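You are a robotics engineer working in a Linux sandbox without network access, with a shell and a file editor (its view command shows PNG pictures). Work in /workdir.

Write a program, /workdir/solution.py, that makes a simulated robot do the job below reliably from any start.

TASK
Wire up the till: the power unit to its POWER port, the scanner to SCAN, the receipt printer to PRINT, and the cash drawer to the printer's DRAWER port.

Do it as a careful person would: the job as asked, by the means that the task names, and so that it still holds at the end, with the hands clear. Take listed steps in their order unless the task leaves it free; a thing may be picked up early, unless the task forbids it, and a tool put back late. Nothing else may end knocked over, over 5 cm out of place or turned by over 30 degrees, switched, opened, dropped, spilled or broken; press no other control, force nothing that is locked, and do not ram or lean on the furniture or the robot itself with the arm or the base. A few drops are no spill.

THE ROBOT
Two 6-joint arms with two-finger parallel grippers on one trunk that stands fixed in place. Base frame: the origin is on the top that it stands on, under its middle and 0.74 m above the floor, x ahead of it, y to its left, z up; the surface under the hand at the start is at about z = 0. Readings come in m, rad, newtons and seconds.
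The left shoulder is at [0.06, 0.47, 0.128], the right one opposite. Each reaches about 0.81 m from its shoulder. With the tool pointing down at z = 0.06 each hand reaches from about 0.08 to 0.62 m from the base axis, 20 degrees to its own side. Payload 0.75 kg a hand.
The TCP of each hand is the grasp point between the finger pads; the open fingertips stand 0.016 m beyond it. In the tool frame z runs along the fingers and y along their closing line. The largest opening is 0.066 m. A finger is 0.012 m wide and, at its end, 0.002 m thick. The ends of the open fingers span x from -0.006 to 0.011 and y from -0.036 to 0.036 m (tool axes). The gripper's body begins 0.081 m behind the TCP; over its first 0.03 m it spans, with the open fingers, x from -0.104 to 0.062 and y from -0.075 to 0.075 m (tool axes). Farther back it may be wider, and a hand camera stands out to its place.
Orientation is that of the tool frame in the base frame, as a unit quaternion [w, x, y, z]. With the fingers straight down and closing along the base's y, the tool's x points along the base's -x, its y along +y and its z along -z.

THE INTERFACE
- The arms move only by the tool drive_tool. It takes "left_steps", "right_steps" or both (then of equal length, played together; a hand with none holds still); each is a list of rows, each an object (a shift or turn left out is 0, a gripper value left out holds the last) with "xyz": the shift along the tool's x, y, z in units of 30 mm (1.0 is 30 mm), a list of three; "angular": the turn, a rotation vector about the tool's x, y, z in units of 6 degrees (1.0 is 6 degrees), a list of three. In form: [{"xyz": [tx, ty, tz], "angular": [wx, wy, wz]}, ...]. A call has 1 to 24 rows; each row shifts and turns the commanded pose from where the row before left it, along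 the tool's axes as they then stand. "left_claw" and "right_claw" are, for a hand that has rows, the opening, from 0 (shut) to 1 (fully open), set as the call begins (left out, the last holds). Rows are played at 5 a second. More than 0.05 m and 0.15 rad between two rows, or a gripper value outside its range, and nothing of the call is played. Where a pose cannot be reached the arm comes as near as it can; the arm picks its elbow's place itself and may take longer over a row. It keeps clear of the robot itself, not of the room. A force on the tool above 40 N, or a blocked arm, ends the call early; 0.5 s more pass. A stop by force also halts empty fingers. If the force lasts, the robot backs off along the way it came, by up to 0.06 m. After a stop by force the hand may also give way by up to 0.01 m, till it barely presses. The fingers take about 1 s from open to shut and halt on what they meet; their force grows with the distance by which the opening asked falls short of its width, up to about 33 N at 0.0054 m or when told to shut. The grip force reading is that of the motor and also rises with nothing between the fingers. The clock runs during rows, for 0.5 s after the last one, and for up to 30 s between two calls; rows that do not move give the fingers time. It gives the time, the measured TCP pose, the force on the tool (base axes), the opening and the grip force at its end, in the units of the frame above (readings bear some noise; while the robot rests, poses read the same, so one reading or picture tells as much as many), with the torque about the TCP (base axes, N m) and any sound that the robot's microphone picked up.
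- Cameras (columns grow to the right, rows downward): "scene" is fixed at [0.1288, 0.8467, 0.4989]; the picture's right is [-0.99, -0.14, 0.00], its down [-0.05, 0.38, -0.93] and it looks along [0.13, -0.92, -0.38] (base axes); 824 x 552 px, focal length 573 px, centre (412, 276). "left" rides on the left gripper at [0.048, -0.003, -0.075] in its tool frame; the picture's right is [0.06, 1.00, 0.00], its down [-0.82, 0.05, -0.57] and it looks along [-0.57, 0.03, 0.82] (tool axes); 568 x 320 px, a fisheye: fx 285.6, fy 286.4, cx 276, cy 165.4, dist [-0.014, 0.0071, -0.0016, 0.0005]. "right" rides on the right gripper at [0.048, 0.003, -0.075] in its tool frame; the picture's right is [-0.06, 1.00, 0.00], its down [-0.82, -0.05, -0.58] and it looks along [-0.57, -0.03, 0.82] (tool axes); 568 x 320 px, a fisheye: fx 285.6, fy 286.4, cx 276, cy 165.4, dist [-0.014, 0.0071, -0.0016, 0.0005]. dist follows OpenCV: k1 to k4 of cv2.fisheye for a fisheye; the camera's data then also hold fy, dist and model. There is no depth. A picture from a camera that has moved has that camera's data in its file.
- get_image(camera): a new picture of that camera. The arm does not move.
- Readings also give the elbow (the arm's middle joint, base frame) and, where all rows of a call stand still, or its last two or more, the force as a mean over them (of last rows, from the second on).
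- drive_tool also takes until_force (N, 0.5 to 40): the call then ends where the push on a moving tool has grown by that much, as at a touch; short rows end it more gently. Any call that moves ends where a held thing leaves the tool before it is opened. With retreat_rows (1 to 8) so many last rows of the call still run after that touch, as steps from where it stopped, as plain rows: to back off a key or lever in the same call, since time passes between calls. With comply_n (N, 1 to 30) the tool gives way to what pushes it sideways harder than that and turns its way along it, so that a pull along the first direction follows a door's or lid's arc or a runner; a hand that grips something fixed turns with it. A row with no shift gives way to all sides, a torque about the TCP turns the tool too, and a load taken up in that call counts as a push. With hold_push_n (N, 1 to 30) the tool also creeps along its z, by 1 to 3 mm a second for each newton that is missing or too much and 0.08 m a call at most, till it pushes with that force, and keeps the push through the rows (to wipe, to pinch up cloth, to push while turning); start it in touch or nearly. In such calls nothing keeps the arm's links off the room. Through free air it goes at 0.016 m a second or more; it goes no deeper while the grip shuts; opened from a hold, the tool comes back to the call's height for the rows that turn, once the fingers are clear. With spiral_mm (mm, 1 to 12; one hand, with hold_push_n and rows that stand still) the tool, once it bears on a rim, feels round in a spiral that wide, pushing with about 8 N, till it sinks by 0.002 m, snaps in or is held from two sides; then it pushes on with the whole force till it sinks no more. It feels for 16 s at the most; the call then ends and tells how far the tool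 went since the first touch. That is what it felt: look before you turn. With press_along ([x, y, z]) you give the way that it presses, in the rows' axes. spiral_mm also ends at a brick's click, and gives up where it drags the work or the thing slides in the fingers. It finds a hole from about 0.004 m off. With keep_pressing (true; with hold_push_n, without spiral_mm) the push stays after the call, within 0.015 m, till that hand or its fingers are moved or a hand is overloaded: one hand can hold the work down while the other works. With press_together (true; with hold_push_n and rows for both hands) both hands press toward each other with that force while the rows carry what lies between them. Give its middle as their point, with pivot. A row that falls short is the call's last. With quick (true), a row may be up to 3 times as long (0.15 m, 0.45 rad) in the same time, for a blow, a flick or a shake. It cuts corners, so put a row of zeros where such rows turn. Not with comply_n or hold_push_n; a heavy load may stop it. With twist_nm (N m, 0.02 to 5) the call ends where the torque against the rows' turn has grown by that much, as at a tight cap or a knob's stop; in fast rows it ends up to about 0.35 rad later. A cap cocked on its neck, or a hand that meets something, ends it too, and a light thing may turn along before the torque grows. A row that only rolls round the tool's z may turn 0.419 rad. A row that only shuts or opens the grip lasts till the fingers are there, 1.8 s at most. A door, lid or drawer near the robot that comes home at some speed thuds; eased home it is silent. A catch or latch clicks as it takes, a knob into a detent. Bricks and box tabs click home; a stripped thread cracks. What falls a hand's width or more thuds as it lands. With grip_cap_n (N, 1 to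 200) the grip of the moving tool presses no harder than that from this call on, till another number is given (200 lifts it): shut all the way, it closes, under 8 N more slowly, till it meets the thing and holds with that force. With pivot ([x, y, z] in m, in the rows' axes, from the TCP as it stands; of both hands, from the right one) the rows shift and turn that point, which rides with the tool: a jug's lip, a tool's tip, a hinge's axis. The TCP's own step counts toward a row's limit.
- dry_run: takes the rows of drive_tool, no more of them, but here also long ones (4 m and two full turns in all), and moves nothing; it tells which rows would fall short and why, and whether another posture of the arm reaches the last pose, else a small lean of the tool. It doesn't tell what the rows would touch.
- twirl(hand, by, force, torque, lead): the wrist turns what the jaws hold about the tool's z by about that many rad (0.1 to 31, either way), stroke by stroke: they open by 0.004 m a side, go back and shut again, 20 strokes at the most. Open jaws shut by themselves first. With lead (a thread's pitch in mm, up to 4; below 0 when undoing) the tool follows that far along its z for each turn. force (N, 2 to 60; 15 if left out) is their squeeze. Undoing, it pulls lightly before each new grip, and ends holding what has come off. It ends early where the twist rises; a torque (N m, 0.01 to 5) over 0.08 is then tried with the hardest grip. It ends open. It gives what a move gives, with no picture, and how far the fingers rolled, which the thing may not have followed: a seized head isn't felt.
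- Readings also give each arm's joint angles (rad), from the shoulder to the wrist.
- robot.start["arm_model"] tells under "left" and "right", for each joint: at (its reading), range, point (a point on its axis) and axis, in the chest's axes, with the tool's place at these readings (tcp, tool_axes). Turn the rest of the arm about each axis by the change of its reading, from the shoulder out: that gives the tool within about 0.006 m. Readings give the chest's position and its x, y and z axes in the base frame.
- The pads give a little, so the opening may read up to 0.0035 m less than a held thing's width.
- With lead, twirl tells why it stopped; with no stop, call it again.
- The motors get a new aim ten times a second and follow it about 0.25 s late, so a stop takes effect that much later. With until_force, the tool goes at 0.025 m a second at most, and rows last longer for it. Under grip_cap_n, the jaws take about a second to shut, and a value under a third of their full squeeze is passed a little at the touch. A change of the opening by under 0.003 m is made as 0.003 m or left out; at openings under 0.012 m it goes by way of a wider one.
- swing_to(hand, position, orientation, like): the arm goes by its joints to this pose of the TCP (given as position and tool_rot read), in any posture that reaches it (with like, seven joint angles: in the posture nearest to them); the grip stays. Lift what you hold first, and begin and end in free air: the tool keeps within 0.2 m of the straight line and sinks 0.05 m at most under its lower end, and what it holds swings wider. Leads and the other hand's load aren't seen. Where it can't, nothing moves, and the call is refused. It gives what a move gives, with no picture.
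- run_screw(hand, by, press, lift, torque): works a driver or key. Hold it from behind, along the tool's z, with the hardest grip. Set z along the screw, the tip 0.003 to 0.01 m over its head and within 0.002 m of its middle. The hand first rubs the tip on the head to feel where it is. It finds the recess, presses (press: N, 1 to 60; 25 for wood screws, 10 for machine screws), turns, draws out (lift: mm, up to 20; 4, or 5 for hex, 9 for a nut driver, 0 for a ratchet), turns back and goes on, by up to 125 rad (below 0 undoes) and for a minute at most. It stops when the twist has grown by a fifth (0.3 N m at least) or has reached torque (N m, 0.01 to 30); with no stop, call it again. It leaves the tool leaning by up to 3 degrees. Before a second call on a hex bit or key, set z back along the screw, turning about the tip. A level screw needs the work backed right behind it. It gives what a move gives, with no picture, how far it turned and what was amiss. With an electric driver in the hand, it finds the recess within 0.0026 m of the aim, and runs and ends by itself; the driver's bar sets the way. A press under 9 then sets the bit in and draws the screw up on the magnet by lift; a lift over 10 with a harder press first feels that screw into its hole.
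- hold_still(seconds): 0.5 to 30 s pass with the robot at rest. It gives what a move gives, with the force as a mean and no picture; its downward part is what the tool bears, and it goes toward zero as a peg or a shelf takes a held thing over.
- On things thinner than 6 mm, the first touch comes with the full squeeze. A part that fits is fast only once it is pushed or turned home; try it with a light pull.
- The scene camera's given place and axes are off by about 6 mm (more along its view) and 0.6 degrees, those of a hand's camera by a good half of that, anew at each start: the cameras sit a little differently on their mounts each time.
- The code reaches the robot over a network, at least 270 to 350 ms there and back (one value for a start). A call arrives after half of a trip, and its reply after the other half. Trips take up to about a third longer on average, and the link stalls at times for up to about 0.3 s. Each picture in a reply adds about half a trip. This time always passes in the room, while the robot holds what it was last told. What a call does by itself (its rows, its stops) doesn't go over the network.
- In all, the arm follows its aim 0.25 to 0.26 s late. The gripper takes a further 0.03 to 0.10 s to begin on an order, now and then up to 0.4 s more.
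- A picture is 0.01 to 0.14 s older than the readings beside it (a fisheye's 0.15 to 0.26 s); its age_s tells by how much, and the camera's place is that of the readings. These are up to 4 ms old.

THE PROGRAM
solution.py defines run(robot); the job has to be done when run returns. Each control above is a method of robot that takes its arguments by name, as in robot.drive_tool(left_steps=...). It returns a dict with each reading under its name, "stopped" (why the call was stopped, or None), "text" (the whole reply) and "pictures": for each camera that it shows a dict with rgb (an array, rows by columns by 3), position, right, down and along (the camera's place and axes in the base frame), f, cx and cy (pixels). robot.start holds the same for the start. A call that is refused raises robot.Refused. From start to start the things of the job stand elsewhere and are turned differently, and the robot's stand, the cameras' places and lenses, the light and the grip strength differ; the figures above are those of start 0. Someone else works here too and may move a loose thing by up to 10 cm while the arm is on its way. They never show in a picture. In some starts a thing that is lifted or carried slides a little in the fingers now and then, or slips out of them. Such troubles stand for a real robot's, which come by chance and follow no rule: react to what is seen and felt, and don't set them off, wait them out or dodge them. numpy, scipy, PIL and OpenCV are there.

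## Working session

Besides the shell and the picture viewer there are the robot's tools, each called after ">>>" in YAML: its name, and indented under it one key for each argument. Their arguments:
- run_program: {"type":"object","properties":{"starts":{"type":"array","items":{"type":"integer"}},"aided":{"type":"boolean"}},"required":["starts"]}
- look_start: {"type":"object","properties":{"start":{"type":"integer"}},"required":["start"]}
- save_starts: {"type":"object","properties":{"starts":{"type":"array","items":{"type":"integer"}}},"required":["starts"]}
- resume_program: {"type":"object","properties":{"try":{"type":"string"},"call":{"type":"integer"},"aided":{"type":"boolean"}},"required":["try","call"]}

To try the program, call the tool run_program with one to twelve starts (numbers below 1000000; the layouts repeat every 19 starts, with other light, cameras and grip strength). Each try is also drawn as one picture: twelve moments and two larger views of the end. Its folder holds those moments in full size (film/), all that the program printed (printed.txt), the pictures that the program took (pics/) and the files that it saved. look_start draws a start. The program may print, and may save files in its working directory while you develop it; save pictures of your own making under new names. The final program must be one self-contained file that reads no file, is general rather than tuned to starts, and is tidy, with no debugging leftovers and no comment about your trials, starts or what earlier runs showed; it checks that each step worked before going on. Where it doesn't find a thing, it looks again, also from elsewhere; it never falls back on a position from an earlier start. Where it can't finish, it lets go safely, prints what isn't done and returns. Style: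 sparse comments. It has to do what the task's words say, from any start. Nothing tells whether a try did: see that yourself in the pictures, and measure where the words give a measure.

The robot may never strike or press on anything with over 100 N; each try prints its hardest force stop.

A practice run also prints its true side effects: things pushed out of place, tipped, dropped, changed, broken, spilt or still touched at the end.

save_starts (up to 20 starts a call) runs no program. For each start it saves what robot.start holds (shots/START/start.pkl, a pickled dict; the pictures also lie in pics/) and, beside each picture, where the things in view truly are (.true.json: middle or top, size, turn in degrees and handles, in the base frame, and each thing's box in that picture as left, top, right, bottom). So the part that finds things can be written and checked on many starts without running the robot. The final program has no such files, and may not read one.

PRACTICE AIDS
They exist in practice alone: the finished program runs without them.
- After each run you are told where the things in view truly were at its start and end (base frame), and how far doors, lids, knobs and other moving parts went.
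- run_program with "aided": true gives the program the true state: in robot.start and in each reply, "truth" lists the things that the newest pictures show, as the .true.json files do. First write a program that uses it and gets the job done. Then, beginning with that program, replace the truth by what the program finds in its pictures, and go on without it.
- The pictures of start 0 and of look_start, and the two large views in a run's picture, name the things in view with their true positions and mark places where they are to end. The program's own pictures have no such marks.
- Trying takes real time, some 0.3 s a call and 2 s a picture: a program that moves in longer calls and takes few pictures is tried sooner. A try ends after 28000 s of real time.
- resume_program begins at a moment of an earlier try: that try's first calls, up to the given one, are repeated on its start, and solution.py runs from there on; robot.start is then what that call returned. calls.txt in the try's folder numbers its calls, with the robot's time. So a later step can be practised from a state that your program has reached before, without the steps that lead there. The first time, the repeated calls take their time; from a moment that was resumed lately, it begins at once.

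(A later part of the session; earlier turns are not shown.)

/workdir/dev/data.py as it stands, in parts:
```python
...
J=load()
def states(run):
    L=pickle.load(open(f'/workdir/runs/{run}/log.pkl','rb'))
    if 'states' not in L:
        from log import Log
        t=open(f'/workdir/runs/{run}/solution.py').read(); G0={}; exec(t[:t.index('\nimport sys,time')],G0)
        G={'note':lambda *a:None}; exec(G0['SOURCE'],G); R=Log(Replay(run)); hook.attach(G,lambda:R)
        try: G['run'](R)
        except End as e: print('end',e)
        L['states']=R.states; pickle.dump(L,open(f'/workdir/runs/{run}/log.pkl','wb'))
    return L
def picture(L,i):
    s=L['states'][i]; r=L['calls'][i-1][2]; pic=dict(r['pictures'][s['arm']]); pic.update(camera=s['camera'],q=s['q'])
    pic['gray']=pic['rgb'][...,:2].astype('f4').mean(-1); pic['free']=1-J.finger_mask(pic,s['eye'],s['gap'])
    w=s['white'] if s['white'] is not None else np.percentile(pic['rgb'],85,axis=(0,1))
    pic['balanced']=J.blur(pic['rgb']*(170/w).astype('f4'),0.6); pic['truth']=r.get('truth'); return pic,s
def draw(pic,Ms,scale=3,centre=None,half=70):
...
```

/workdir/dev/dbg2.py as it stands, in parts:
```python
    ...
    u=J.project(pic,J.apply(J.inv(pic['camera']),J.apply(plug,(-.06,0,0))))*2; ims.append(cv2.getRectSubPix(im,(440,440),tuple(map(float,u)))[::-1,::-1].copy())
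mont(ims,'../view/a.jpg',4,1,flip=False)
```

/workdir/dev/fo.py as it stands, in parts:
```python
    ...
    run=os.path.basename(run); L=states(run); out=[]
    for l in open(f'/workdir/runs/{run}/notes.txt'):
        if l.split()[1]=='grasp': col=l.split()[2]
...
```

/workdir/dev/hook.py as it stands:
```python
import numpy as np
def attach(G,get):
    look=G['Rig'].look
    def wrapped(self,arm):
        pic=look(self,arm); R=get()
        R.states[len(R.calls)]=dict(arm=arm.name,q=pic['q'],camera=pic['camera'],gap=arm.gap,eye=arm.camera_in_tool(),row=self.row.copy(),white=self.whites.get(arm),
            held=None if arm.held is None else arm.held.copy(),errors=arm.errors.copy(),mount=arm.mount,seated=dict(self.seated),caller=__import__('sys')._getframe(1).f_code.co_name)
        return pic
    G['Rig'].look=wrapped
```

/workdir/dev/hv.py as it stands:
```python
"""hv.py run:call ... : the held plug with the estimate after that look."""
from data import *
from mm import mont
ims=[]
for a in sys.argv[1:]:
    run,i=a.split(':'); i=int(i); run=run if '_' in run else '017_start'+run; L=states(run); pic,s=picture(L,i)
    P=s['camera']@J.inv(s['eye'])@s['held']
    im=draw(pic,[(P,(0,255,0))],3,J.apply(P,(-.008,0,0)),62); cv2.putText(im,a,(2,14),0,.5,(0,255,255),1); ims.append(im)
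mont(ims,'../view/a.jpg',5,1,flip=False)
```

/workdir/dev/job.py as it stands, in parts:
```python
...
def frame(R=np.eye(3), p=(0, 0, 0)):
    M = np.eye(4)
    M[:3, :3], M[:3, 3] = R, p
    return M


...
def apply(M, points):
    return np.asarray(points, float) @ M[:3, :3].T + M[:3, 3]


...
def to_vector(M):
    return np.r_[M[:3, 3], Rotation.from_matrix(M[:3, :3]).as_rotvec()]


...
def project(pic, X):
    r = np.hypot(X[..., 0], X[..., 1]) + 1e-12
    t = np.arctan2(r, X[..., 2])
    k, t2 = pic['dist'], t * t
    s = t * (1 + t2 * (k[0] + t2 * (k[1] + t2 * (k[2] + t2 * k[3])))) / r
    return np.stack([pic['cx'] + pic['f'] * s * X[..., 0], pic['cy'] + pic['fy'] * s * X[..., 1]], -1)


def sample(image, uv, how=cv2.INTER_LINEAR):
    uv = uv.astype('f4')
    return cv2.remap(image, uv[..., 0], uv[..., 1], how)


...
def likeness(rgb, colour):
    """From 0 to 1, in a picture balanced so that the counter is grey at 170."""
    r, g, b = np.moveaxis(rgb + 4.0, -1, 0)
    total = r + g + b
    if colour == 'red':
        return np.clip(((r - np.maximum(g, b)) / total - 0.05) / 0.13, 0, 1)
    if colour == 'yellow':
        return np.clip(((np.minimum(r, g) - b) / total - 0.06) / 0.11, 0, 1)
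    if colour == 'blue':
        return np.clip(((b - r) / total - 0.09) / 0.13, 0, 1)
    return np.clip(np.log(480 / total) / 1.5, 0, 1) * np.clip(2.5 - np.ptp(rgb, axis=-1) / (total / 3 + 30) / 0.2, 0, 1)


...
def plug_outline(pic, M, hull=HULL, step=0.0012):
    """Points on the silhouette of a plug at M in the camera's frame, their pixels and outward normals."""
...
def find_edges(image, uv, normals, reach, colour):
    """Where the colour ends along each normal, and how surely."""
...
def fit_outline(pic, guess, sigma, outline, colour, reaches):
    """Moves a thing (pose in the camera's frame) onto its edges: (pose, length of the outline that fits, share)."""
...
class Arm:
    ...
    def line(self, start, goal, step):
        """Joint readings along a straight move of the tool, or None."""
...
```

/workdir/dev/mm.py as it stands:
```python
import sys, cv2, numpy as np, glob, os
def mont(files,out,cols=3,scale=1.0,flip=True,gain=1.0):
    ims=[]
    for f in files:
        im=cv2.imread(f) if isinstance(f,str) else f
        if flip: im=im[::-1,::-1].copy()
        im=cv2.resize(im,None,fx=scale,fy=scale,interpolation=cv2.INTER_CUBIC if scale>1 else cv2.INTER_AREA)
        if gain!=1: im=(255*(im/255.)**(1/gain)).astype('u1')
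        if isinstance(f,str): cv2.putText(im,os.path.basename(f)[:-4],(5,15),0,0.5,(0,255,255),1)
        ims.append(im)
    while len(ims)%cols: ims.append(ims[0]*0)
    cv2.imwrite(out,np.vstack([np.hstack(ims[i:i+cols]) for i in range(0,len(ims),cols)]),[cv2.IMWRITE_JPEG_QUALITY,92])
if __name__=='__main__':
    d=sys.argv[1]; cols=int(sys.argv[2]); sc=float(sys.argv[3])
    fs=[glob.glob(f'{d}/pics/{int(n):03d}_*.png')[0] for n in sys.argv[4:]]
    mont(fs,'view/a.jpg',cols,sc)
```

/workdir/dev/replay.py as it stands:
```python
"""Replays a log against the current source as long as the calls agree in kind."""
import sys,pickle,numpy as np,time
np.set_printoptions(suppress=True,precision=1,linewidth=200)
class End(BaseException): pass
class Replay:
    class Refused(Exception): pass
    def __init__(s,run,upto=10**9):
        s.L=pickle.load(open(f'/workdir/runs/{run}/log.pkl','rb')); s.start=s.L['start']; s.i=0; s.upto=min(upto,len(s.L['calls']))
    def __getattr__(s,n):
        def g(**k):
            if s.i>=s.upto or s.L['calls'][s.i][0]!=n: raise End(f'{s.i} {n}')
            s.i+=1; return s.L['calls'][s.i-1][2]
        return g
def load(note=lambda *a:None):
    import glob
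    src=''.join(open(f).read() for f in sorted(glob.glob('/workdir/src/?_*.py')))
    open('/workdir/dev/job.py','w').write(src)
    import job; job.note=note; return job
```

```bash
cd /workdir/dev; rm /tmp/held.pkl; cat > heldset.py <<'Q'
from data import *
def runs(pat='0*'): return [r for r in sorted(os.path.basename(p) for p in glob.glob('/workdir/runs/'+pat)) if os.path.exists(f'/workdir/runs/{r}/log.pkl') and not r.startswith('026')]
def notes(run): return [(int(l[1:l.index(']')]),l[l.index(']')+2:].replace('[',' ').replace(']',' ').split()) for l in open(f'/workdir/runs/{run}/notes.txt') if l.startswith('[')]
def held(run):
    L=states(run); N=notes(run)
    for i,s in L['states'].items():
        if s['held'] is None: continue
        g=[n for k,n in N if k<i and n[0]=='grasp'][-1]
        yield dict(run=run,call=i,pic=picture(L,i)[0],s=s,colour=g[1],port=g[2],first=any(k==i and n[0]=='hold' for k,n in N))
Q
cat > hf1.py <<'Q'
from heldset import *
import itertools,multiprocessing as mp
cv2.setNumThreads(1)
H=list(itertools.product((0,5,-5),(0,3,-3),(0,.25,-.25)))
def work(run):
    out=[]
    for h in held(run):
        pic,s=h.pop('pic'),h.pop('s'); guess=J.inv(s['eye'])@s['held']; h['gap']=s['gap']
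        M,c,sh=J.fit_outline(pic,guess,(0.001,0.001,0.001,0.01,0.02,0.004),J.plug_outline,h['colour'],(6,4,2,2))
        h['near']=(J.to_vector(J.inv(guess)@M),c,sh); h['wide']=[]
        if h['first'] or sh<0.85:
          for x,z,p in H:
            M,c,sh=J.fit_outline(pic,guess@J.frame(J.rot(1,p),(x/1000,0,z/1000)),(0.003,0.001,0.002,0.03,0.08,0.01),J.plug_outline,h['colour'],(10,6,3,2,2))
            h['wide'].append((J.to_vector(J.inv(guess)@M),c,sh))
        out.append(h)
    return out
if __name__=='__main__':
    with mp.Pool(2) as p: R=sum(p.map(work,runs(),1),[])
    pickle.dump(R,open('/tmp/hf1.pkl','wb'))
Q
time OMP_NUM_THREADS=1 python3 hf1.py; cat > hf2.py <<'Q'
import pickle,numpy as np,itertools
np.set_printoptions(suppress=True,precision=1,linewidth=200)
R=pickle.load(open('/tmp/hf1.pkl','rb')); H=list(itertools.product((0,5,-5),(0,3,-3),(0,.25,-.25)))
f=lambda w:'%5.1f %4.1f %5.1f %5.0f  n%2d %.2f'%(*(w[0][[0,1,2,4]]*1000),w[1],w[2])
key=lambda w:w[1]-1000*np.linalg.norm(w[0][:3])
for h in R:
    if not h['wide']: continue
    old=max([w for w,k in zip(h['wide'],H) if k[1]==0],key=key); new=max(h['wide'],key=key); n=h['near']
    if max(old[1],new[1])>=n[1]+6 or n[1]<17: print(h['run'][:3],h['run'][9:].rjust(3),str(h['call']).rjust(3),'F' if h['first'] else ' ',h['colour'].ljust(6),h['port'].ljust(7),'%.1f'%(h['gap']*1000),'|',f(n),'|',f(old),'|',f(new) if new is not old else '')
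Q
python3 hf2.py
```

```text
024  54 205   black  PRINTER 16.0 |   0.0  0.0   0.0    -1  n20 0.62 |  -0.3  0.0   1.6  -216  n27 0.75 | 
024  55 198   black  PRINTER 15.8 |   0.2 -0.0  -0.2    -1  n25 0.71 |  -0.5 -0.1   2.1  -301  n31 0.86 |  -0.4 -0.0   2.0  -302  n32 0.86
024  55 236   black  PRINT   15.8 |  -0.0  0.0   0.0    -0  n22 0.69 |  -0.1 -0.0   1.6  -243  n29 0.85 | 
024  56 214 F black  PRINT   15.7 |   0.5  0.4   0.9    -3  n17 0.59 |   2.0  0.4   1.2    73  n22 0.81 |  -0.8  0.6   2.7   112  n27 1.00
024  56 218   black  PRINT   15.7 |  -0.2  0.1   0.2    -0  n12 0.40 |  -0.8  0.2   1.6   104  n20 0.74 | 
024  56 220   black  PRINT   15.7 |  -0.1  0.2   0.3    -0  n10 0.33 |   2.2  0.7   1.6  -156  n22 0.69 | 
024  56 222   black  PRINT   15.7 |   0.0  0.1   0.2     1  n11 0.37 |  -2.2 -0.3  -0.1   249  n24 0.89 |  -1.0 -0.2  -1.0   231  n24 0.89
024  56 232   black  PRINT   15.7 |  -0.2 -0.0   0.1     0  n16 0.62 |   1.1  0.2   0.5  -137  n20 0.67 | 
024  56 234   black  PRINT   15.7 |  -0.1 -0.2   0.1    -2  n16 0.62 |   1.7  0.1  -0.0  -114  n22 0.76 | 
024  56 313 F yellow DRAWER  15.7 |  -0.5 -0.1  -0.8     3  n18 0.58 |  -0.3 -0.1   0.9   161  n26 1.00 | 
024  56 317   yellow DRAWER  15.7 |  -0.1  0.1   0.1    -0  n20 0.62 |  -1.3  0.1   2.6   179  n25 1.00 |  -1.6  0.1   2.8   183  n26 1.00
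024  56 319   yellow DRAWER  15.7 |  -0.1 -0.1   0.2    -1  n19 0.59 |  -0.8  0.0   2.3   167  n26 1.00 | 
024  56 321   yellow DRAWER  15.7 |   0.0 -0.1  -0.0     0  n18 0.58 |  -0.9  0.0   2.2   171  n25 1.00 |  -1.3  0.0   2.5   177  n26 1.00
024  57 232   black  PRINTER 15.7 |   0.2 -0.0  -0.1    -5  n22 0.67 |   1.2 -0.2   0.2  -222  n29 0.83 | 
024  57 262   yellow LOCK    15.7 |   0.9 -0.1   0.3    -3  n26 0.79 |   1.2 -0.1  -0.9  -122  n35 1.00 |   1.7 -0.1  -1.3  -140  n36 1.00
024  57 310 F yellow DRAWER  15.7 |  -0.5  0.3  -0.1     3  n17 0.53 |  -2.5  0.6   1.5    -9  n28 0.88 | 
024  58  48 F red    OUT     16.1 |   0.0  0.4   0.0    -1  n11 0.31 |   0.3  0.4   2.8     6  n32 1.00 | 
024  58 197   black  PRINTER 15.8 |   0.0 -0.0   0.0     2  n24 0.73 |   0.2 -0.0   1.6  -296  n30 0.83 | 
024  58 199   black  PRINTER 15.8 |   0.1 -0.0  -0.1    -2  n22 0.69 |   0.8 -0.1   0.2  -135  n30 0.88 |   1.7 -0.1  -0.4  -164  n32 0.89
024  58 234   black  PRINT   16.1 |   0.0 -0.1  -0.0    -4  n22 0.65 |   0.6 -0.2  -0.6     2  n28 0.80 | 
024  58 238   black  PRINT   16.1 |   0.3  0.0  -0.3     6  n22 0.61 |   0.3 -0.0   1.0  -202  n27 0.73 |  -0.1 -0.0   1.3  -189  n28 0.80
024  59  43 F red    OUT     15.9 |   0.7 -0.2   0.2    -1  n 8 0.24 |   1.5 -0.3   2.0   -14  n30 0.94 | 
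024  59  78 F red    POWER   15.9 |  -1.6 -0.8   0.5    -8  n32 0.80 |  -2.6 -0.6   1.5    20  n38 0.97 | 
024  61  86   red    POWER   15.8 |  -0.2  0.1  -0.2    -1  n20 0.59 |   0.2  0.1  -0.0  -151  n36 1.00 | 
024  61 199 F black  PRINTER 16.1 |   0.8  0.4   0.5     5  n27 0.84 |   0.8  0.5   0.6    19  n33 1.00 | 
024  62 152   blue   SCAN    15.9 |  -0.1 -0.0   0.5    -7  n26 0.79 |   0.1 -0.0  -0.4  -100  n35 1.00 | 
024  62 230   black  PRINT   15.9 |  -0.4  0.1  -0.3   -12  n19 0.58 |   0.2  0.2   0.3  -171  n28 0.85 | 
024  62 333   yellow DRAWER  15.9 |   0.0  0.0  -0.0    -0  n 0 0.00 |   0.0  0.0  -0.0    -0  n 0 0.00 | 
024  63 268   black  PRINT   16.1 |  -0.3 -0.1   0.0     0  n21 0.60 |  -1.1 -0.0   2.3  -282  n33 0.89 | 
024  63 291   black  PRINT   15.8 |   0.0  0.0  -0.1     2  n21 0.62 |   0.1  0.0  -2.3   307  n26 0.74 |   0.3  0.0  -2.8   292  n27 0.75
024  63 293   black  PRINT   15.8 |   0.0  0.0  -0.0     1  n21 0.62 |  -0.8  0.1   1.3  -245  n29 0.88 |  -0.6  0.1   1.1  -249  n29 0.88
024  63 295   black  PRINT   15.8 |   0.5  0.0   0.8    -3  n23 0.68 |  -0.3  0.1   0.5  -245  n31 0.94 |  -0.3  0.1   0.4  -253  n31 0.94
024  63 303   black  PRINT   15.8 |  -0.6  0.0  -0.5     1  n21 0.62 |  -0.5  0.1  -2.8   315  n31 0.91 | 
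024  63 392 F yellow DRAWER  15.6 |   0.3  0.1   0.1     3  n 2 0.05 |   6.6 -0.5   1.3  -261  n11 0.32 |   1.2 -0.5   3.9  -258  n10 0.29
024  64 140 F blue   SCANNER 16.7 |   0.9  0.6   1.5    -4  n15 0.44 |   3.9  1.1   0.2   -32  n33 0.92 | 
027  65 192   black  PRINT   15.8 |   0.0 -0.0   0.0     0  n21 0.68 |  -0.4  0.0   1.9  -232  n25 0.78 |  -1.2 -0.0   2.4  -205  n27 0.79
027  65 238   black  PRINTER 15.8 |   0.1 -0.0  -0.0     1  n20 0.62 |   0.2 -0.1   1.0  -170  n26 0.76 |   0.6 -0.0   0.8  -180  n28 0.85
027  66 105   red    POWER   15.8 |  -0.4  0.1   0.4    -6  n32 0.82 |  -0.5  0.1   0.9   -85  n40 1.00 |   0.1  0.1   0.2  -134  n40 1.00
027  66 137 F blue   SCANNER 16.2 |   0.2 -0.4   0.3    -2  n29 0.76 |  -0.5 -0.4   1.0     8  n35 0.90 | 
027  66 142   blue   SCANNER 16.2 |  -0.0 -0.1   0.2     1  n30 0.75 |  -0.6 -0.1   0.5     3  n39 1.00 |  -0.4 -0.1   0.3    -9  n39 1.00
027  67 119 F blue   SCANNER 15.8 |   0.1  0.7   0.0    -1  n11 0.31 |   0.4  0.7   3.1   -37  n34 1.00 | 
027  67 267   black  PRINTER 15.8 |   0.2 -0.0  -0.1    -2  n23 0.70 |  -0.1  0.0   1.6  -273  n30 0.83 |  -0.0  0.0   1.5  -274  n30 0.83
027  68 199   black  PRINTER 15.8 |   0.1 -0.0  -0.0    -0  n20 0.62 |  -0.9 -0.0   2.5  -302  n25 0.74 |  -0.7 -0.0   2.4  -308  n27 0.79
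027  68 228 F black  PRINT   16.0 |   1.1 -0.1   1.3     2  n23 0.77 |   1.6 -0.2   1.4    35  n30 1.00 |   0.4 -0.2   2.2    59  n31 1.00
027  69  55   red    OUT     15.8 |  -0.3 -0.0   0.7    -8  n26 0.79 |  -0.2 -0.0   0.0   -77  n35 1.00 |   0.0 -0.0  -0.2   -84  n35 1.00
027  69 133 F blue   SCANNER 15.8 |   0.4 -0.5  -1.1    11  n29 0.83 |   0.5 -0.5  -0.8    57  n35 1.00 | 
027  69 335 F yellow LOCK    16.2 |  -0.0 -0.4   0.6    -4  n26 0.67 |  -1.7 -0.2   2.1    19  n32 0.86 | 
027  69 340   yellow LOCK    16.2 |   0.1  0.3   0.4    -5  n24 0.65 |   0.3  0.3   0.2   -39  n37 0.95 |   1.8  0.1  -1.0   -79  n39 0.97
027  69 380   yellow LOCK    15.8 |   0.0  0.0   0.0    -0  n 0 0.00 |   0.0  0.0   0.0    -0  n 0 0.00 | 
027  70  46 F red    OUT     16.1 |  -0.5  0.6  -0.7    -1  n14 0.36 |  -2.4  0.8  -0.9    -0  n42 0.98 |  -2.1  0.8  -1.2    -9  n43 0.98
027  70  80 F red    POWER   15.9 |  -0.8  0.5  -1.1     2  n22 0.59 |  -3.0  0.8  -0.5   -53  n38 1.00 | 
027  70 235   black  PRINTER 15.9 |  -0.1 -0.0   0.1     4  n24 0.73 |  -0.5 -0.0   1.8  -225  n28 0.80 |  -0.9 -0.0   2.1  -208  n30 0.83
027  71  82   red    POWER   15.8 |   0.3 -0.1   0.8    -6  n25 0.81 |   0.1 -0.0   0.2   -91  n34 1.00 | 
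027  71 116   blue   SCANNER 15.8 |   0.1  0.0   0.0    -5  n23 0.72 |   0.7  0.0  -0.2   -73  n29 0.88 | 
027  71 233 F black  PRINTER 16.1 |   0.3  0.3   1.1     4  n16 0.48 |  -0.6  0.3  -0.1   236  n17 0.57 | 
027  71 264   black  PRINTER 15.8 |  -0.5 -0.1  -0.3   -14  n18 0.60 |  -0.1 -0.1  -0.3   -60  n24 0.77 | 
027  71 266   black  PRINTER 15.8 |   0.3  0.0   0.1    -4  n23 0.77 |   0.3  0.0  -0.9  -105  n32 1.00 | 
027  72 121   blue   SCANNER 15.8 |   0.0  0.0   0.0    -1  n22 0.73 |   0.4  0.1   0.2   -58  n25 0.83 |   1.7 -0.0  -0.7   -84  n28 0.90
027  72 181 F black  PRINTER 15.8 |  -0.4 -0.0   0.0    -0  n11 0.31 |  -0.5 -0.1   3.4     7  n32 1.00 | 
027  72 230   black  PRINT   15.8 |   0.1 -0.0  -0.0    -0  n16 0.55 |   1.3 -0.2   0.2  -124  n22 0.73 | 
027  79  56 F red    OUT     16.0 |   0.0  0.1   0.1    -1  n10 0.27 |   0.2  0.1   2.8    33  n33 0.97 | 
027  79 191 F blue   SCAN    15.7 |  -0.9 -0.0   0.4    -6  n24 0.75 |  -0.8 -0.0   0.6   -46  n31 0.91 |  -0.8 -0.0   0.5   -45  n31 0.94
027  79 245   black  PRINT   15.7 |   0.2  0.0  -0.3     6  n21 0.70 |   1.0 -0.0   0.6  -237  n27 0.82 | 
027  79 299 F black  PRINTER 16.3 |   0.4  0.1   0.6     1  n19 0.51 |   1.9  0.3   0.4   -29  n27 0.73 | 
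027  79 307   black  PRINTER 16.3 |  -0.1 -0.1   0.1    -1  n22 0.61 |  -0.4 -0.1   0.2     5  n30 0.79 | 
027  79 309   black  PRINTER 16.3 |  -0.1  0.0   0.1    -2  n17 0.49 |   1.1 -0.2  -0.7  -189  n26 0.70 | 
027  79 318   black  PRINTER 16.3 |  -0.0 -0.1   0.1     0  n18 0.49 |  -1.9  0.1   1.3   210  n31 0.86 |  -0.6 -0.0   0.0   181  n30 0.83
027  79 322   black  PRINTER 16.3 |   0.0  0.0   0.0    -1  n22 0.63 |   1.0 -0.2   0.8  -261  n32 0.84 | 
027  79 332   black  PRINTER 16.0 |  -0.2 -0.1  -0.0     2  n23 0.62 |  -0.8  0.0  -1.0   233  n35 1.00 |  -0.3 -0.1  -1.5   219  n36 1.00
027  79 336   black  PRINTER 16.0 |   0.1 -0.0  -0.0    -6  n25 0.71 |   1.7 -0.2  -0.4  -193  n33 0.87 |   1.0 -0.2   0.2  -169  n33 0.89
027  79 411 F yellow DRAWER  15.7 |  -0.1  0.1  -0.3     1  n10 0.32 |   0.7 -0.0   0.6   166  n17 0.63 | 
028  73 272   yellow LOCK    15.8 |   0.3 -0.0   0.3    -5  n22 0.71 |   0.9 -0.0  -1.1  -126  n35 1.00 | 
028  75 113 F blue   SCANNER 16.1 |  -0.7  0.8  -1.0     2  n19 0.50 |  -1.1  0.9  -1.4    48  n39 1.00 |  -1.0  0.9  -1.4    44  n40 1.00
028  75 153   blue   SCAN    16.1 |   0.1  0.0   0.0    -6  n24 0.71 |   0.9  0.1  -0.3   -83  n30 0.86 |  -0.0  0.1   0.4   -50  n30 0.86
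028  75 181 F black  PRINTER 15.9 |  -0.8  0.3   1.1   -11  n28 0.78 |  -1.2  0.3   1.7   -40  n34 0.92 |  -1.5  0.3   2.0   -29  n35 0.95
028  75 216 F black  PRINT   15.9 |   0.0  0.7   0.4    -2  n20 0.65 |  -0.4  0.7   2.0   129  n27 1.00 | 
028  75 220   black  PRINT   15.9 |  -0.3  0.0  -0.0    -0  n18 0.58 |  -0.7  0.0   1.7   146  n24 0.86 | 
028  75 222   black  PRINT   15.9 |   0.1  0.0   0.1    -0  n11 0.35 |   0.4  0.0   1.4   122  n18 0.67 |   0.3  0.0   3.2   -82  n22 0.79
028  75 224   black  PRINT   15.9 |   0.3  0.0   0.0    -0  n 9 0.29 |   1.3  0.2   2.0   -13  n22 0.76 | 
028  75 232   black  PRINT   15.9 |  -0.1  0.1   0.1     1  n11 0.37 |  -2.0 -0.3  -0.0   153  n28 1.00 | 
028  75 236   black  PRINT   15.9 |   0.0  0.2  -0.1     0  n14 0.52 |   0.3  0.2  -1.6  -144  n19 0.59 | 
028  76  44 F red    OUT     16.2 |   0.4 -0.6   0.0    -0  n 9 0.24 |   1.1 -0.5   2.7   -32  n31 0.94 |   0.2 -0.6   3.5    -0  n32 0.94
028  76  82   red    POWER   15.9 |  -0.3  0.0   0.3    -6  n25 0.76 |  -0.0  0.0  -0.4   -87  n34 0.97 |  -0.0  0.0  -0.4   -76  n35 0.97
028  76 121   blue   SCANNER 15.9 |   0.0 -0.0   0.1   -12  n25 0.76 |   0.5  0.0  -0.1   -60  n32 0.94 |   0.5  0.0  -0.1   -59  n32 0.94
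028  76 229   black  PRINTER 15.9 |   0.1  0.0   0.0     1  n22 0.71 |   0.2 -0.0   1.3  -217  n28 0.85 |   0.4 -0.0   1.2  -220  n28 0.88
028  77 257   black  PRINT   16.0 |   0.2  0.2   0.1     0  n15 0.44 |   1.2  0.4  -0.1  -181  n26 0.76 |   0.5  0.3   0.5  -153  n29 0.85
028  77 261   black  PRINT   16.0 |  -0.3 -0.1   0.3     2  n16 0.46 |  -0.6 -0.0  -0.5   209  n29 0.88 | 
028  77 284   black  PRINT   16.0 |  -0.2 -0.5  -0.3    -1  n10 0.30 |   1.4 -0.8  -0.0  -260  n13 0.37 | 
028  77 309 F yellow LOCK    16.0 |   0.1  0.4   0.0    -0  n 9 0.26 |   1.4  0.4   3.0   -40  n31 1.00 |   0.6  0.4   3.6   -20  n32 1.00
028  78  84   red    POWER   15.8 |  -0.5  0.2   0.4    -6  n30 0.81 |   0.0  0.2   0.2  -133  n37 0.97 | 
028  78 287 F yellow DRAWER  15.8 |  -0.2  0.1  -0.5     2  n12 0.46 |   1.9  0.4  -0.1    84  n19 0.83 |   0.2  0.2   0.5   105  n18 0.78
028  78 303 F yellow DRAWER  15.8 |  -0.6 -0.3  -1.4     6  n14 0.47 |   1.6 -0.4   0.7   287  n19 0.90 |   2.2 -0.4   0.4   282  n20 1.00
028  78 322 F yellow DRAWER  15.9 |   0.2 -0.3   0.6    -2  n 7 0.23 |  -0.3  0.1  -0.5  -243  n 6 0.17 |   5.4 -0.3   2.3   276  n12 0.60
028  80 209   black  PRINTER 16.0 |   0.1  0.0  -0.1    -3  n20 0.65 |   0.3  0.1   1.3  -289  n27 0.77 | 
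028  80 242   black  PRINT   16.0 |  -0.1 -0.1   0.1     1  n22 0.61 |  -0.4 -0.0   1.5  -187  n33 0.89 |  -0.3 -0.0   1.4  -189  n33 0.89
028  80 244   black  PRINT   16.0 |  -0.1 -0.0   0.1     2  n22 0.59 |   0.4 -0.1   0.1  -225  n27 0.75 |  -0.2 -0.0   0.9  -165  n30 0.83
028  80 246   black  PRINT   16.0 |   0.0  0.0  -0.1     2  n22 0.59 |  -0.1  0.0  -1.2   205  n34 0.97 | 
028  81 193   black  PRINTER 15.9 |   0.1 -0.0  -0.1     1  n23 0.72 |  -0.5 -0.0   1.9  -266  n30 0.88 |  -0.4 -0.0   1.9  -268  n30 0.88
028  82 339 F yellow DRAWER  15.8 |  -1.5  1.2  -0.8    -1  n25 0.68 |  -2.6  1.1  -0.4    -7  n29 0.78 |  -3.4  1.1   0.3    16  n31 0.82
028  82 372 F yellow DRAWER  15.8 |  -0.6  0.9  -0.5    -3  n16 0.46 |  -2.2  1.2   0.2    -9  n26 0.72 |  -1.8  1.2  -0.1   -19  n26 0.74
028  83 211   black  PRINT   15.9 |   0.1  0.0   0.0    -3  n22 0.71 |  -0.2  0.0   1.8  -267  n27 0.82 |  -0.7  0.0   2.1  -250  n28 0.82
028  83 271 F yellow LOCK    15.9 |   0.3  0.8   0.4    -0  n11 0.30 |   0.2  0.8   3.1   -34  n35 1.00 | 
028  83 306 F yellow DRAWER  15.9 |  -0.3  0.5  -0.8     3  n12 0.40 |  -0.6  0.8   0.5   156  n19 0.70 |   0.7  0.9   0.7    28  n22 0.76
028  98  54 F red    OUT     16.4 |   0.7  0.5   0.1    -1  n13 0.33 |   2.9  0.6   1.5    35  n35 0.95 |   2.4  0.7   2.1    65  n35 0.95
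028  98 155 F blue   SCANNER 16.4 |   0.1  0.5   0.1    -1  n 4 0.11 |   0.7  0.5   0.2    -1  n 5 0.14 | 
028  98 187 F blue   SCANNER 16.0 |   0.1  0.0   0.2    -1  n 3 0.09 |   7.4  0.9   1.1  -152  n28 0.88 | 
028  98 197   blue   SCANNER 16.0 |  -0.1 -0.0   0.3    -2  n18 0.58 |  -0.3  0.0   0.7   -47  n25 0.78 | 
028  98 328   blue   SCANNER 15.8 |  -0.0 -0.0   0.0     2  n24 0.73 |   0.2 -0.0   0.3   -87  n30 0.83 | 
028  98 426 F black  PRINTER 15.8 |   0.1 -0.4   0.1    -0  n13 0.35 |   0.5 -0.3   0.0   243  n21 0.66 | 
028  98 456 F black  PRINTER 16.6 |  -0.3 -0.1  -0.9     6  n10 0.26 |  -1.6  0.2  -0.9     9  n13 0.35 | 
real	0m51.047s
user	1m34.982s
sys	0m1.:00s
```

```bash
cd /workdir/dev; cat > stem1.py <<'Q'
from heldset import *
from mm import mont
acc={}; ex={}
a=np.arange(-14,14,.05); b=np.arange(-22,6,.05); A,B=np.meshgrid(a,b[::-1])
for run in runs('028*'):
    for h in held(run):
        if not h['first']: continue
        pic,s=h['pic'],h['s']; M=J.inv(s['eye'])@s['held']
        for _ in range(2): M,c,sh=J.fit_outline(pic,M,(0.003,0.001,0.002,0.03,0.08,0.01),J.plug_outline,h['colour'],(10,6,3,2,2))
        if sh<.95: continue
        o=np.array([-.015,0,0]); cam=J.inv(M)[:3,3]; v=(o-cam)/J.norm(o-cam); up=np.cross(v,[0,1,0]); up/=J.norm(up); up*=np.sign(up[2])
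        P=o+(-A[...,None]*np.array([0,1,0])+B[...,None]*up)/1000
        im=J.sample(pic['balanced'],J.project(pic,J.apply(M,P)),cv2.INTER_CUBIC)
        acc.setdefault(h['colour'],[]).append(im); ex.setdefault(h['colour'],[]).append(cam)
ims=[]
for c,v in acc.items():
    print(c,len(v),np.mean(ex[c],0)*1000)
    for im in (np.median(v,0),v[0],v[1]):
        im=(255*np.clip(im[...,::-1]/255,0,1)**.6).astype('u1').copy()
        for k in range(-20,6,2): cv2.line(im,(0,int((6-k)/.05)),(12,int((6-k)/.05)),(0,0,255),1); cv2.putText(im,str(k),(14,int((6-k)/.05)+4),0,.4,(0,0,255))
        for k in range(-12,13,2): cv2.line(im,(int((k+14)/.05),548),(int((k+14)/.05),560),(0,0,255),1)
        ims.append(im)
ims=ims[0::3]+ims[1::3]+ims[2::3]
mont(ims,'../view/a.jpg',4,.8,flip=False)
Q
python3 stem1.py
```

```text
red 17 [-83.9  -2.6  52.3]
blue 19 [-84.6  -2.7  52.7]
black 20 [-86.5   0.7  52.4]
yellow 19 [-84.4   3.5  59.4]
```

View /workdir/view/a.jpg

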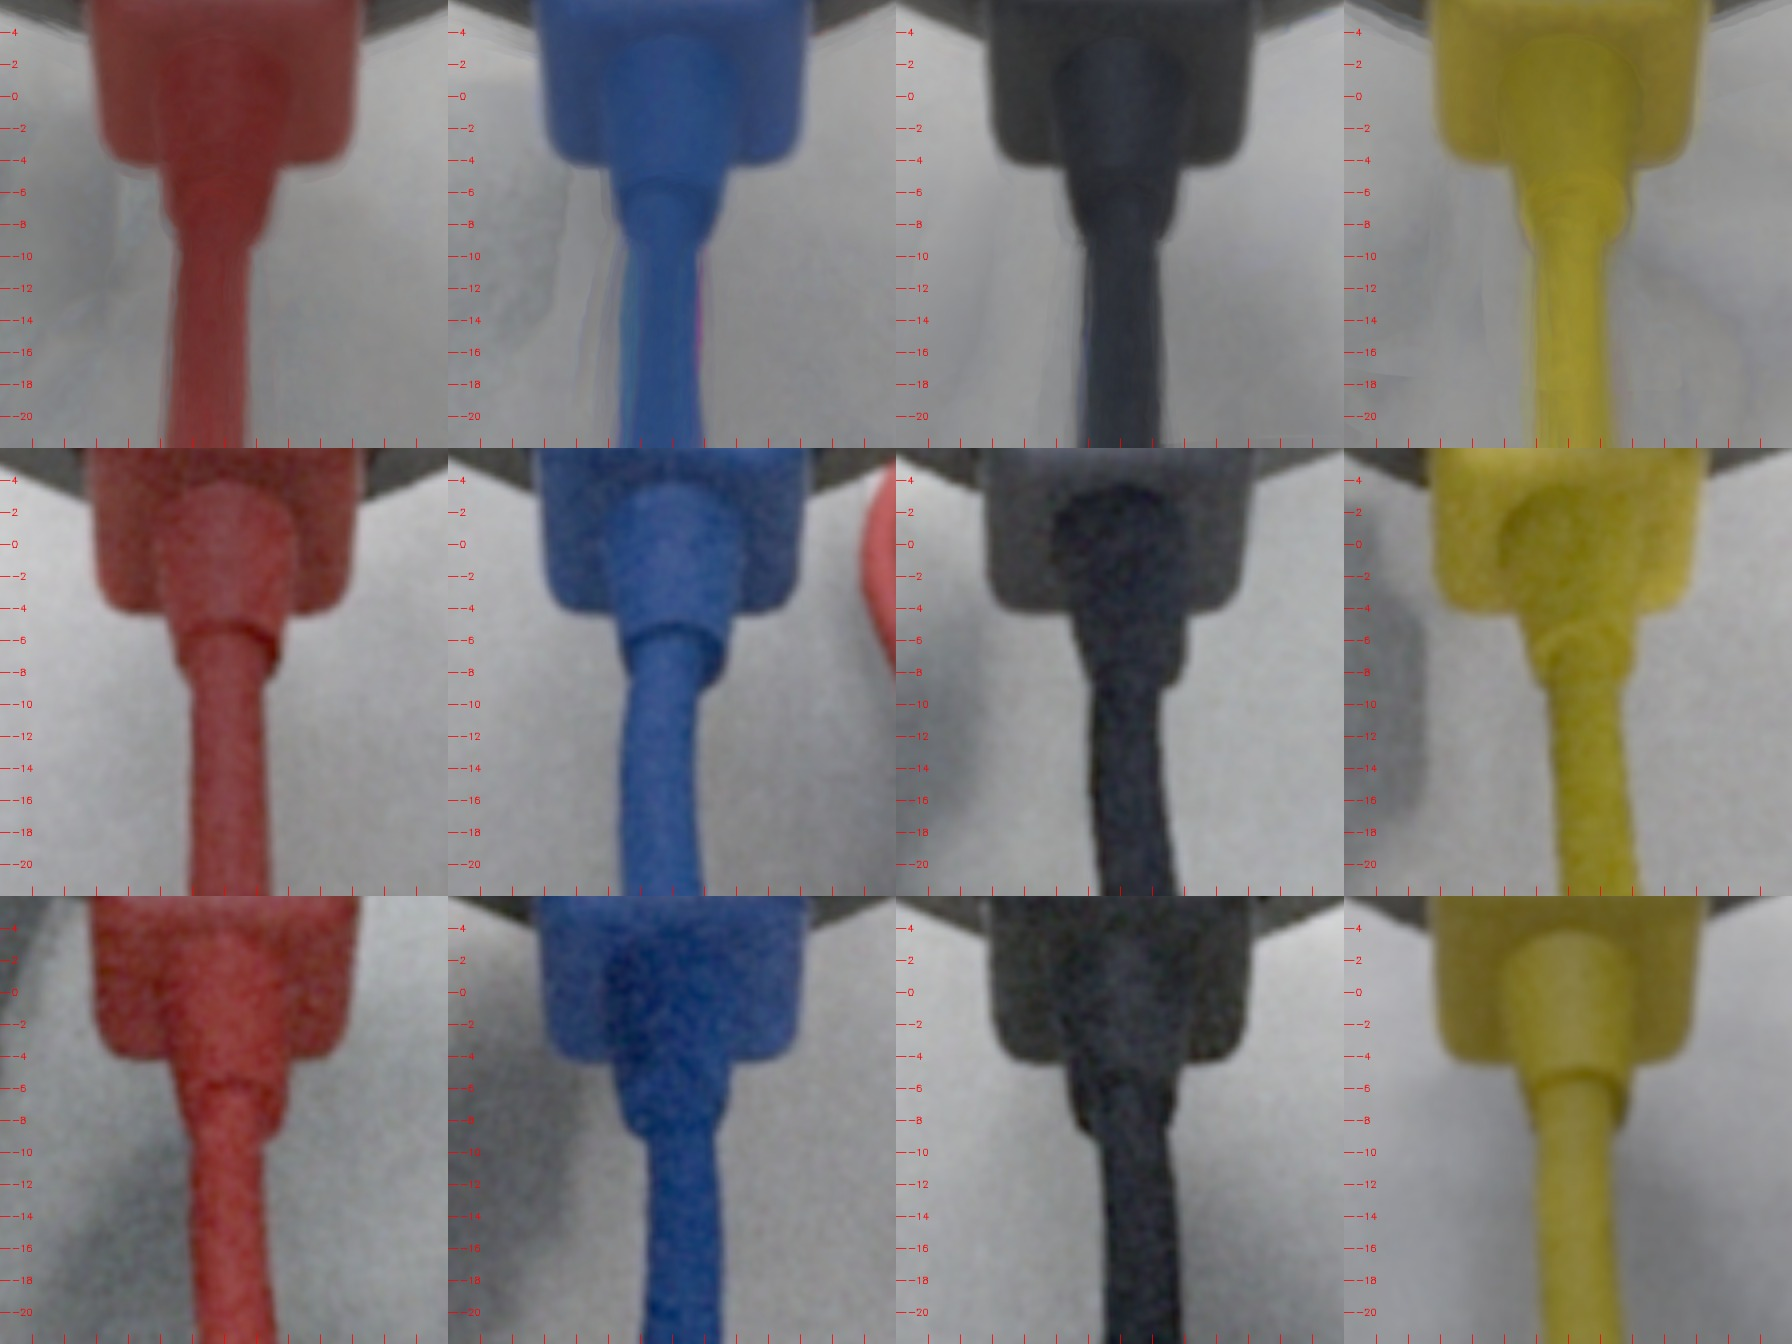

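```bash
cd /workdir/dev; sed -i 's/3,J.apply(P,(-.008,0,0)),62)/2,J.apply(P,(0.003,0,0.004)),70)/; s/a.jpg.,5,1/a.jpg'"'"',6,1/' hv.py; python3 hv.py 024_start54:{201,203,205} 024_start55:{194,196,198} 028_start81:{189,191,193} 028_start80:{205,207,209} 028_start75:{216,220,222,224,232,236} 028_start77:{257,259,261,284} 024_start63:{293,295} 024_start56:{214,218,220,222,232,234}
```

```text
(no output)
```

View /workdir/view/a.jpg

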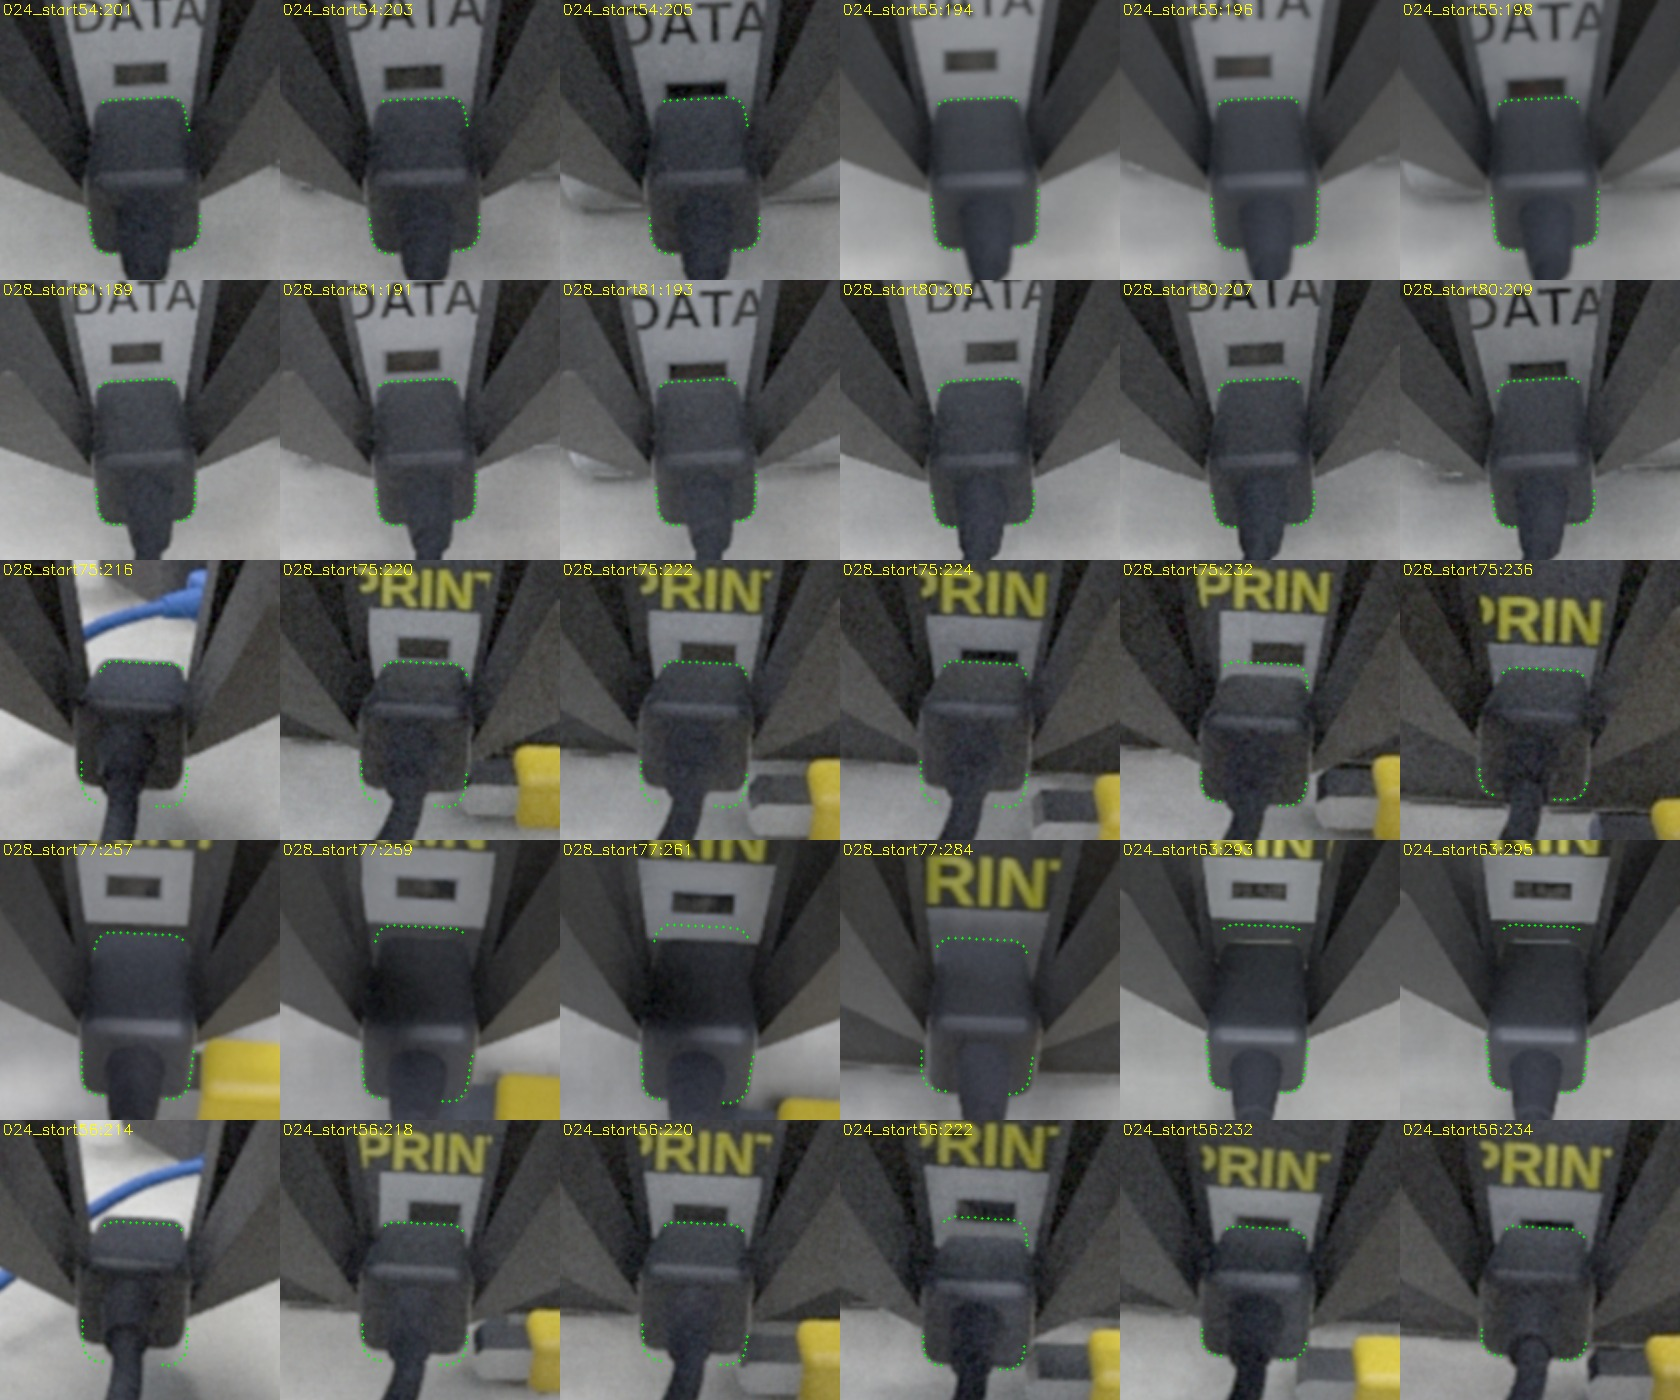

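```bash
cd /workdir/dev; cat > hf3.py <<'Q'
from heldset import *
import itertools,multiprocessing as mp
from mm import mont
cv2.setNumThreads(1)
SL=[J.frame(J.rot(1,p),(x,0,z)) for x,z in ((0,0),(.005,0),(-.005,0),(0,.003),(0,.006),(0,-.003)) for p in (0,.25,-.25)]
def judge(pic,M,colour):
    points,uv,normals=J.plug_outline(pic,M)
    if len(points)<8: return 0,0
    (near,sn),(far,sf)=(J.find_edges(pic['balanced'],uv,normals,r,colour) for r in (2,9))
    good=(abs(((near-uv)*normals).sum(1))<1)&(sn>.2)
    out=((far-uv)*normals).sum(1)
    merged=(colour=='black')&(out>0)&(points[:,0]>0)
    return int(good.sum()),int(np.sum(~good&~merged&(sf>.2)))
def refit(pic,guess,colour):
    M=J.fit_outline(pic,guess,(0.001,0.001,0.001,0.01,0.02,0.004),J.plug_outline,colour,(6,4,2,2))[0]
    n=g,b=judge(pic,M,colour); w=None
    if b>2 or g<17:
        c=[(g-b+3,M,g,b)]
        for S in SL:
            P=J.fit_outline(pic,guess@S,(0.003,0.001,0.002,0.03,0.08,0.01),J.plug_outline,colour,(10,6,3,2,2))[0]
            gg,bb=judge(pic,P,colour); v=J.to_vector(J.inv(guess)@P)
            c.append((gg-bb-1000*J.norm(v[:3])-10*abs(v[4]),P,gg,bb))
        _,M,g,b=max(c,key=lambda t:t[0])
    return M,g,b,n
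def work(run):
    out=[]; cur=None; last=-9
    for h in held(run):
        pic,s=h.pop('pic'),h.pop('s'); old=J.inv(s['eye'])@s['held']
        if h['first'] or cur is None or any(n[0]=='gap' and last<k<h['call'] for k,n in notes(run)): cur=old
        last=h['call']
        M,g,b,n=refit(pic,cur,h['colour']); v=J.to_vector(J.inv(cur)@M)*1000
        h.update(v=v,g=g,b=b,n=n,gap=s['gap'])
        if J.norm(v[:3])>2.6 or abs(v[4])>50 or g<17 or b>4:
            P=s['camera']@M; im=draw(pic,[(s['camera']@cur,(0,0,255)),(P,(0,255,0))],2,J.apply(P,(0,0,0.002)),52)
            cv2.putText(im,f"{run[1:3]}_{run[9:]}:{h['call']}{'F'*h['first']} {g},{b} p{v[4]:.0f}",(2,12),0,.42,(0,255,255),1); h['im']=im
        if g>=12: cur=M
        out.append(h)
    return out
if __name__=='__main__':
    with mp.Pool(2) as p: R=sum(p.map(work,runs(),1),[])
    pickle.dump(R,open('/tmp/hf3.pkl','wb'))
    for name,sel in (('a',[h for h in R if 'im' in h and h['colour']=='black']),('b',[h for h in R if 'im' in h and h['colour']!='black'])):
        print(len(sel)); mont([h['im'] for h in sel],f'../view/{name}.jpg',9,1,flip=False)
Q
time OMP_NUM_THREADS=1 python3 hf3.py
```

```text
16
74
real	0m18.162s
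user	0m34.016s
sys	0m0.831s
```

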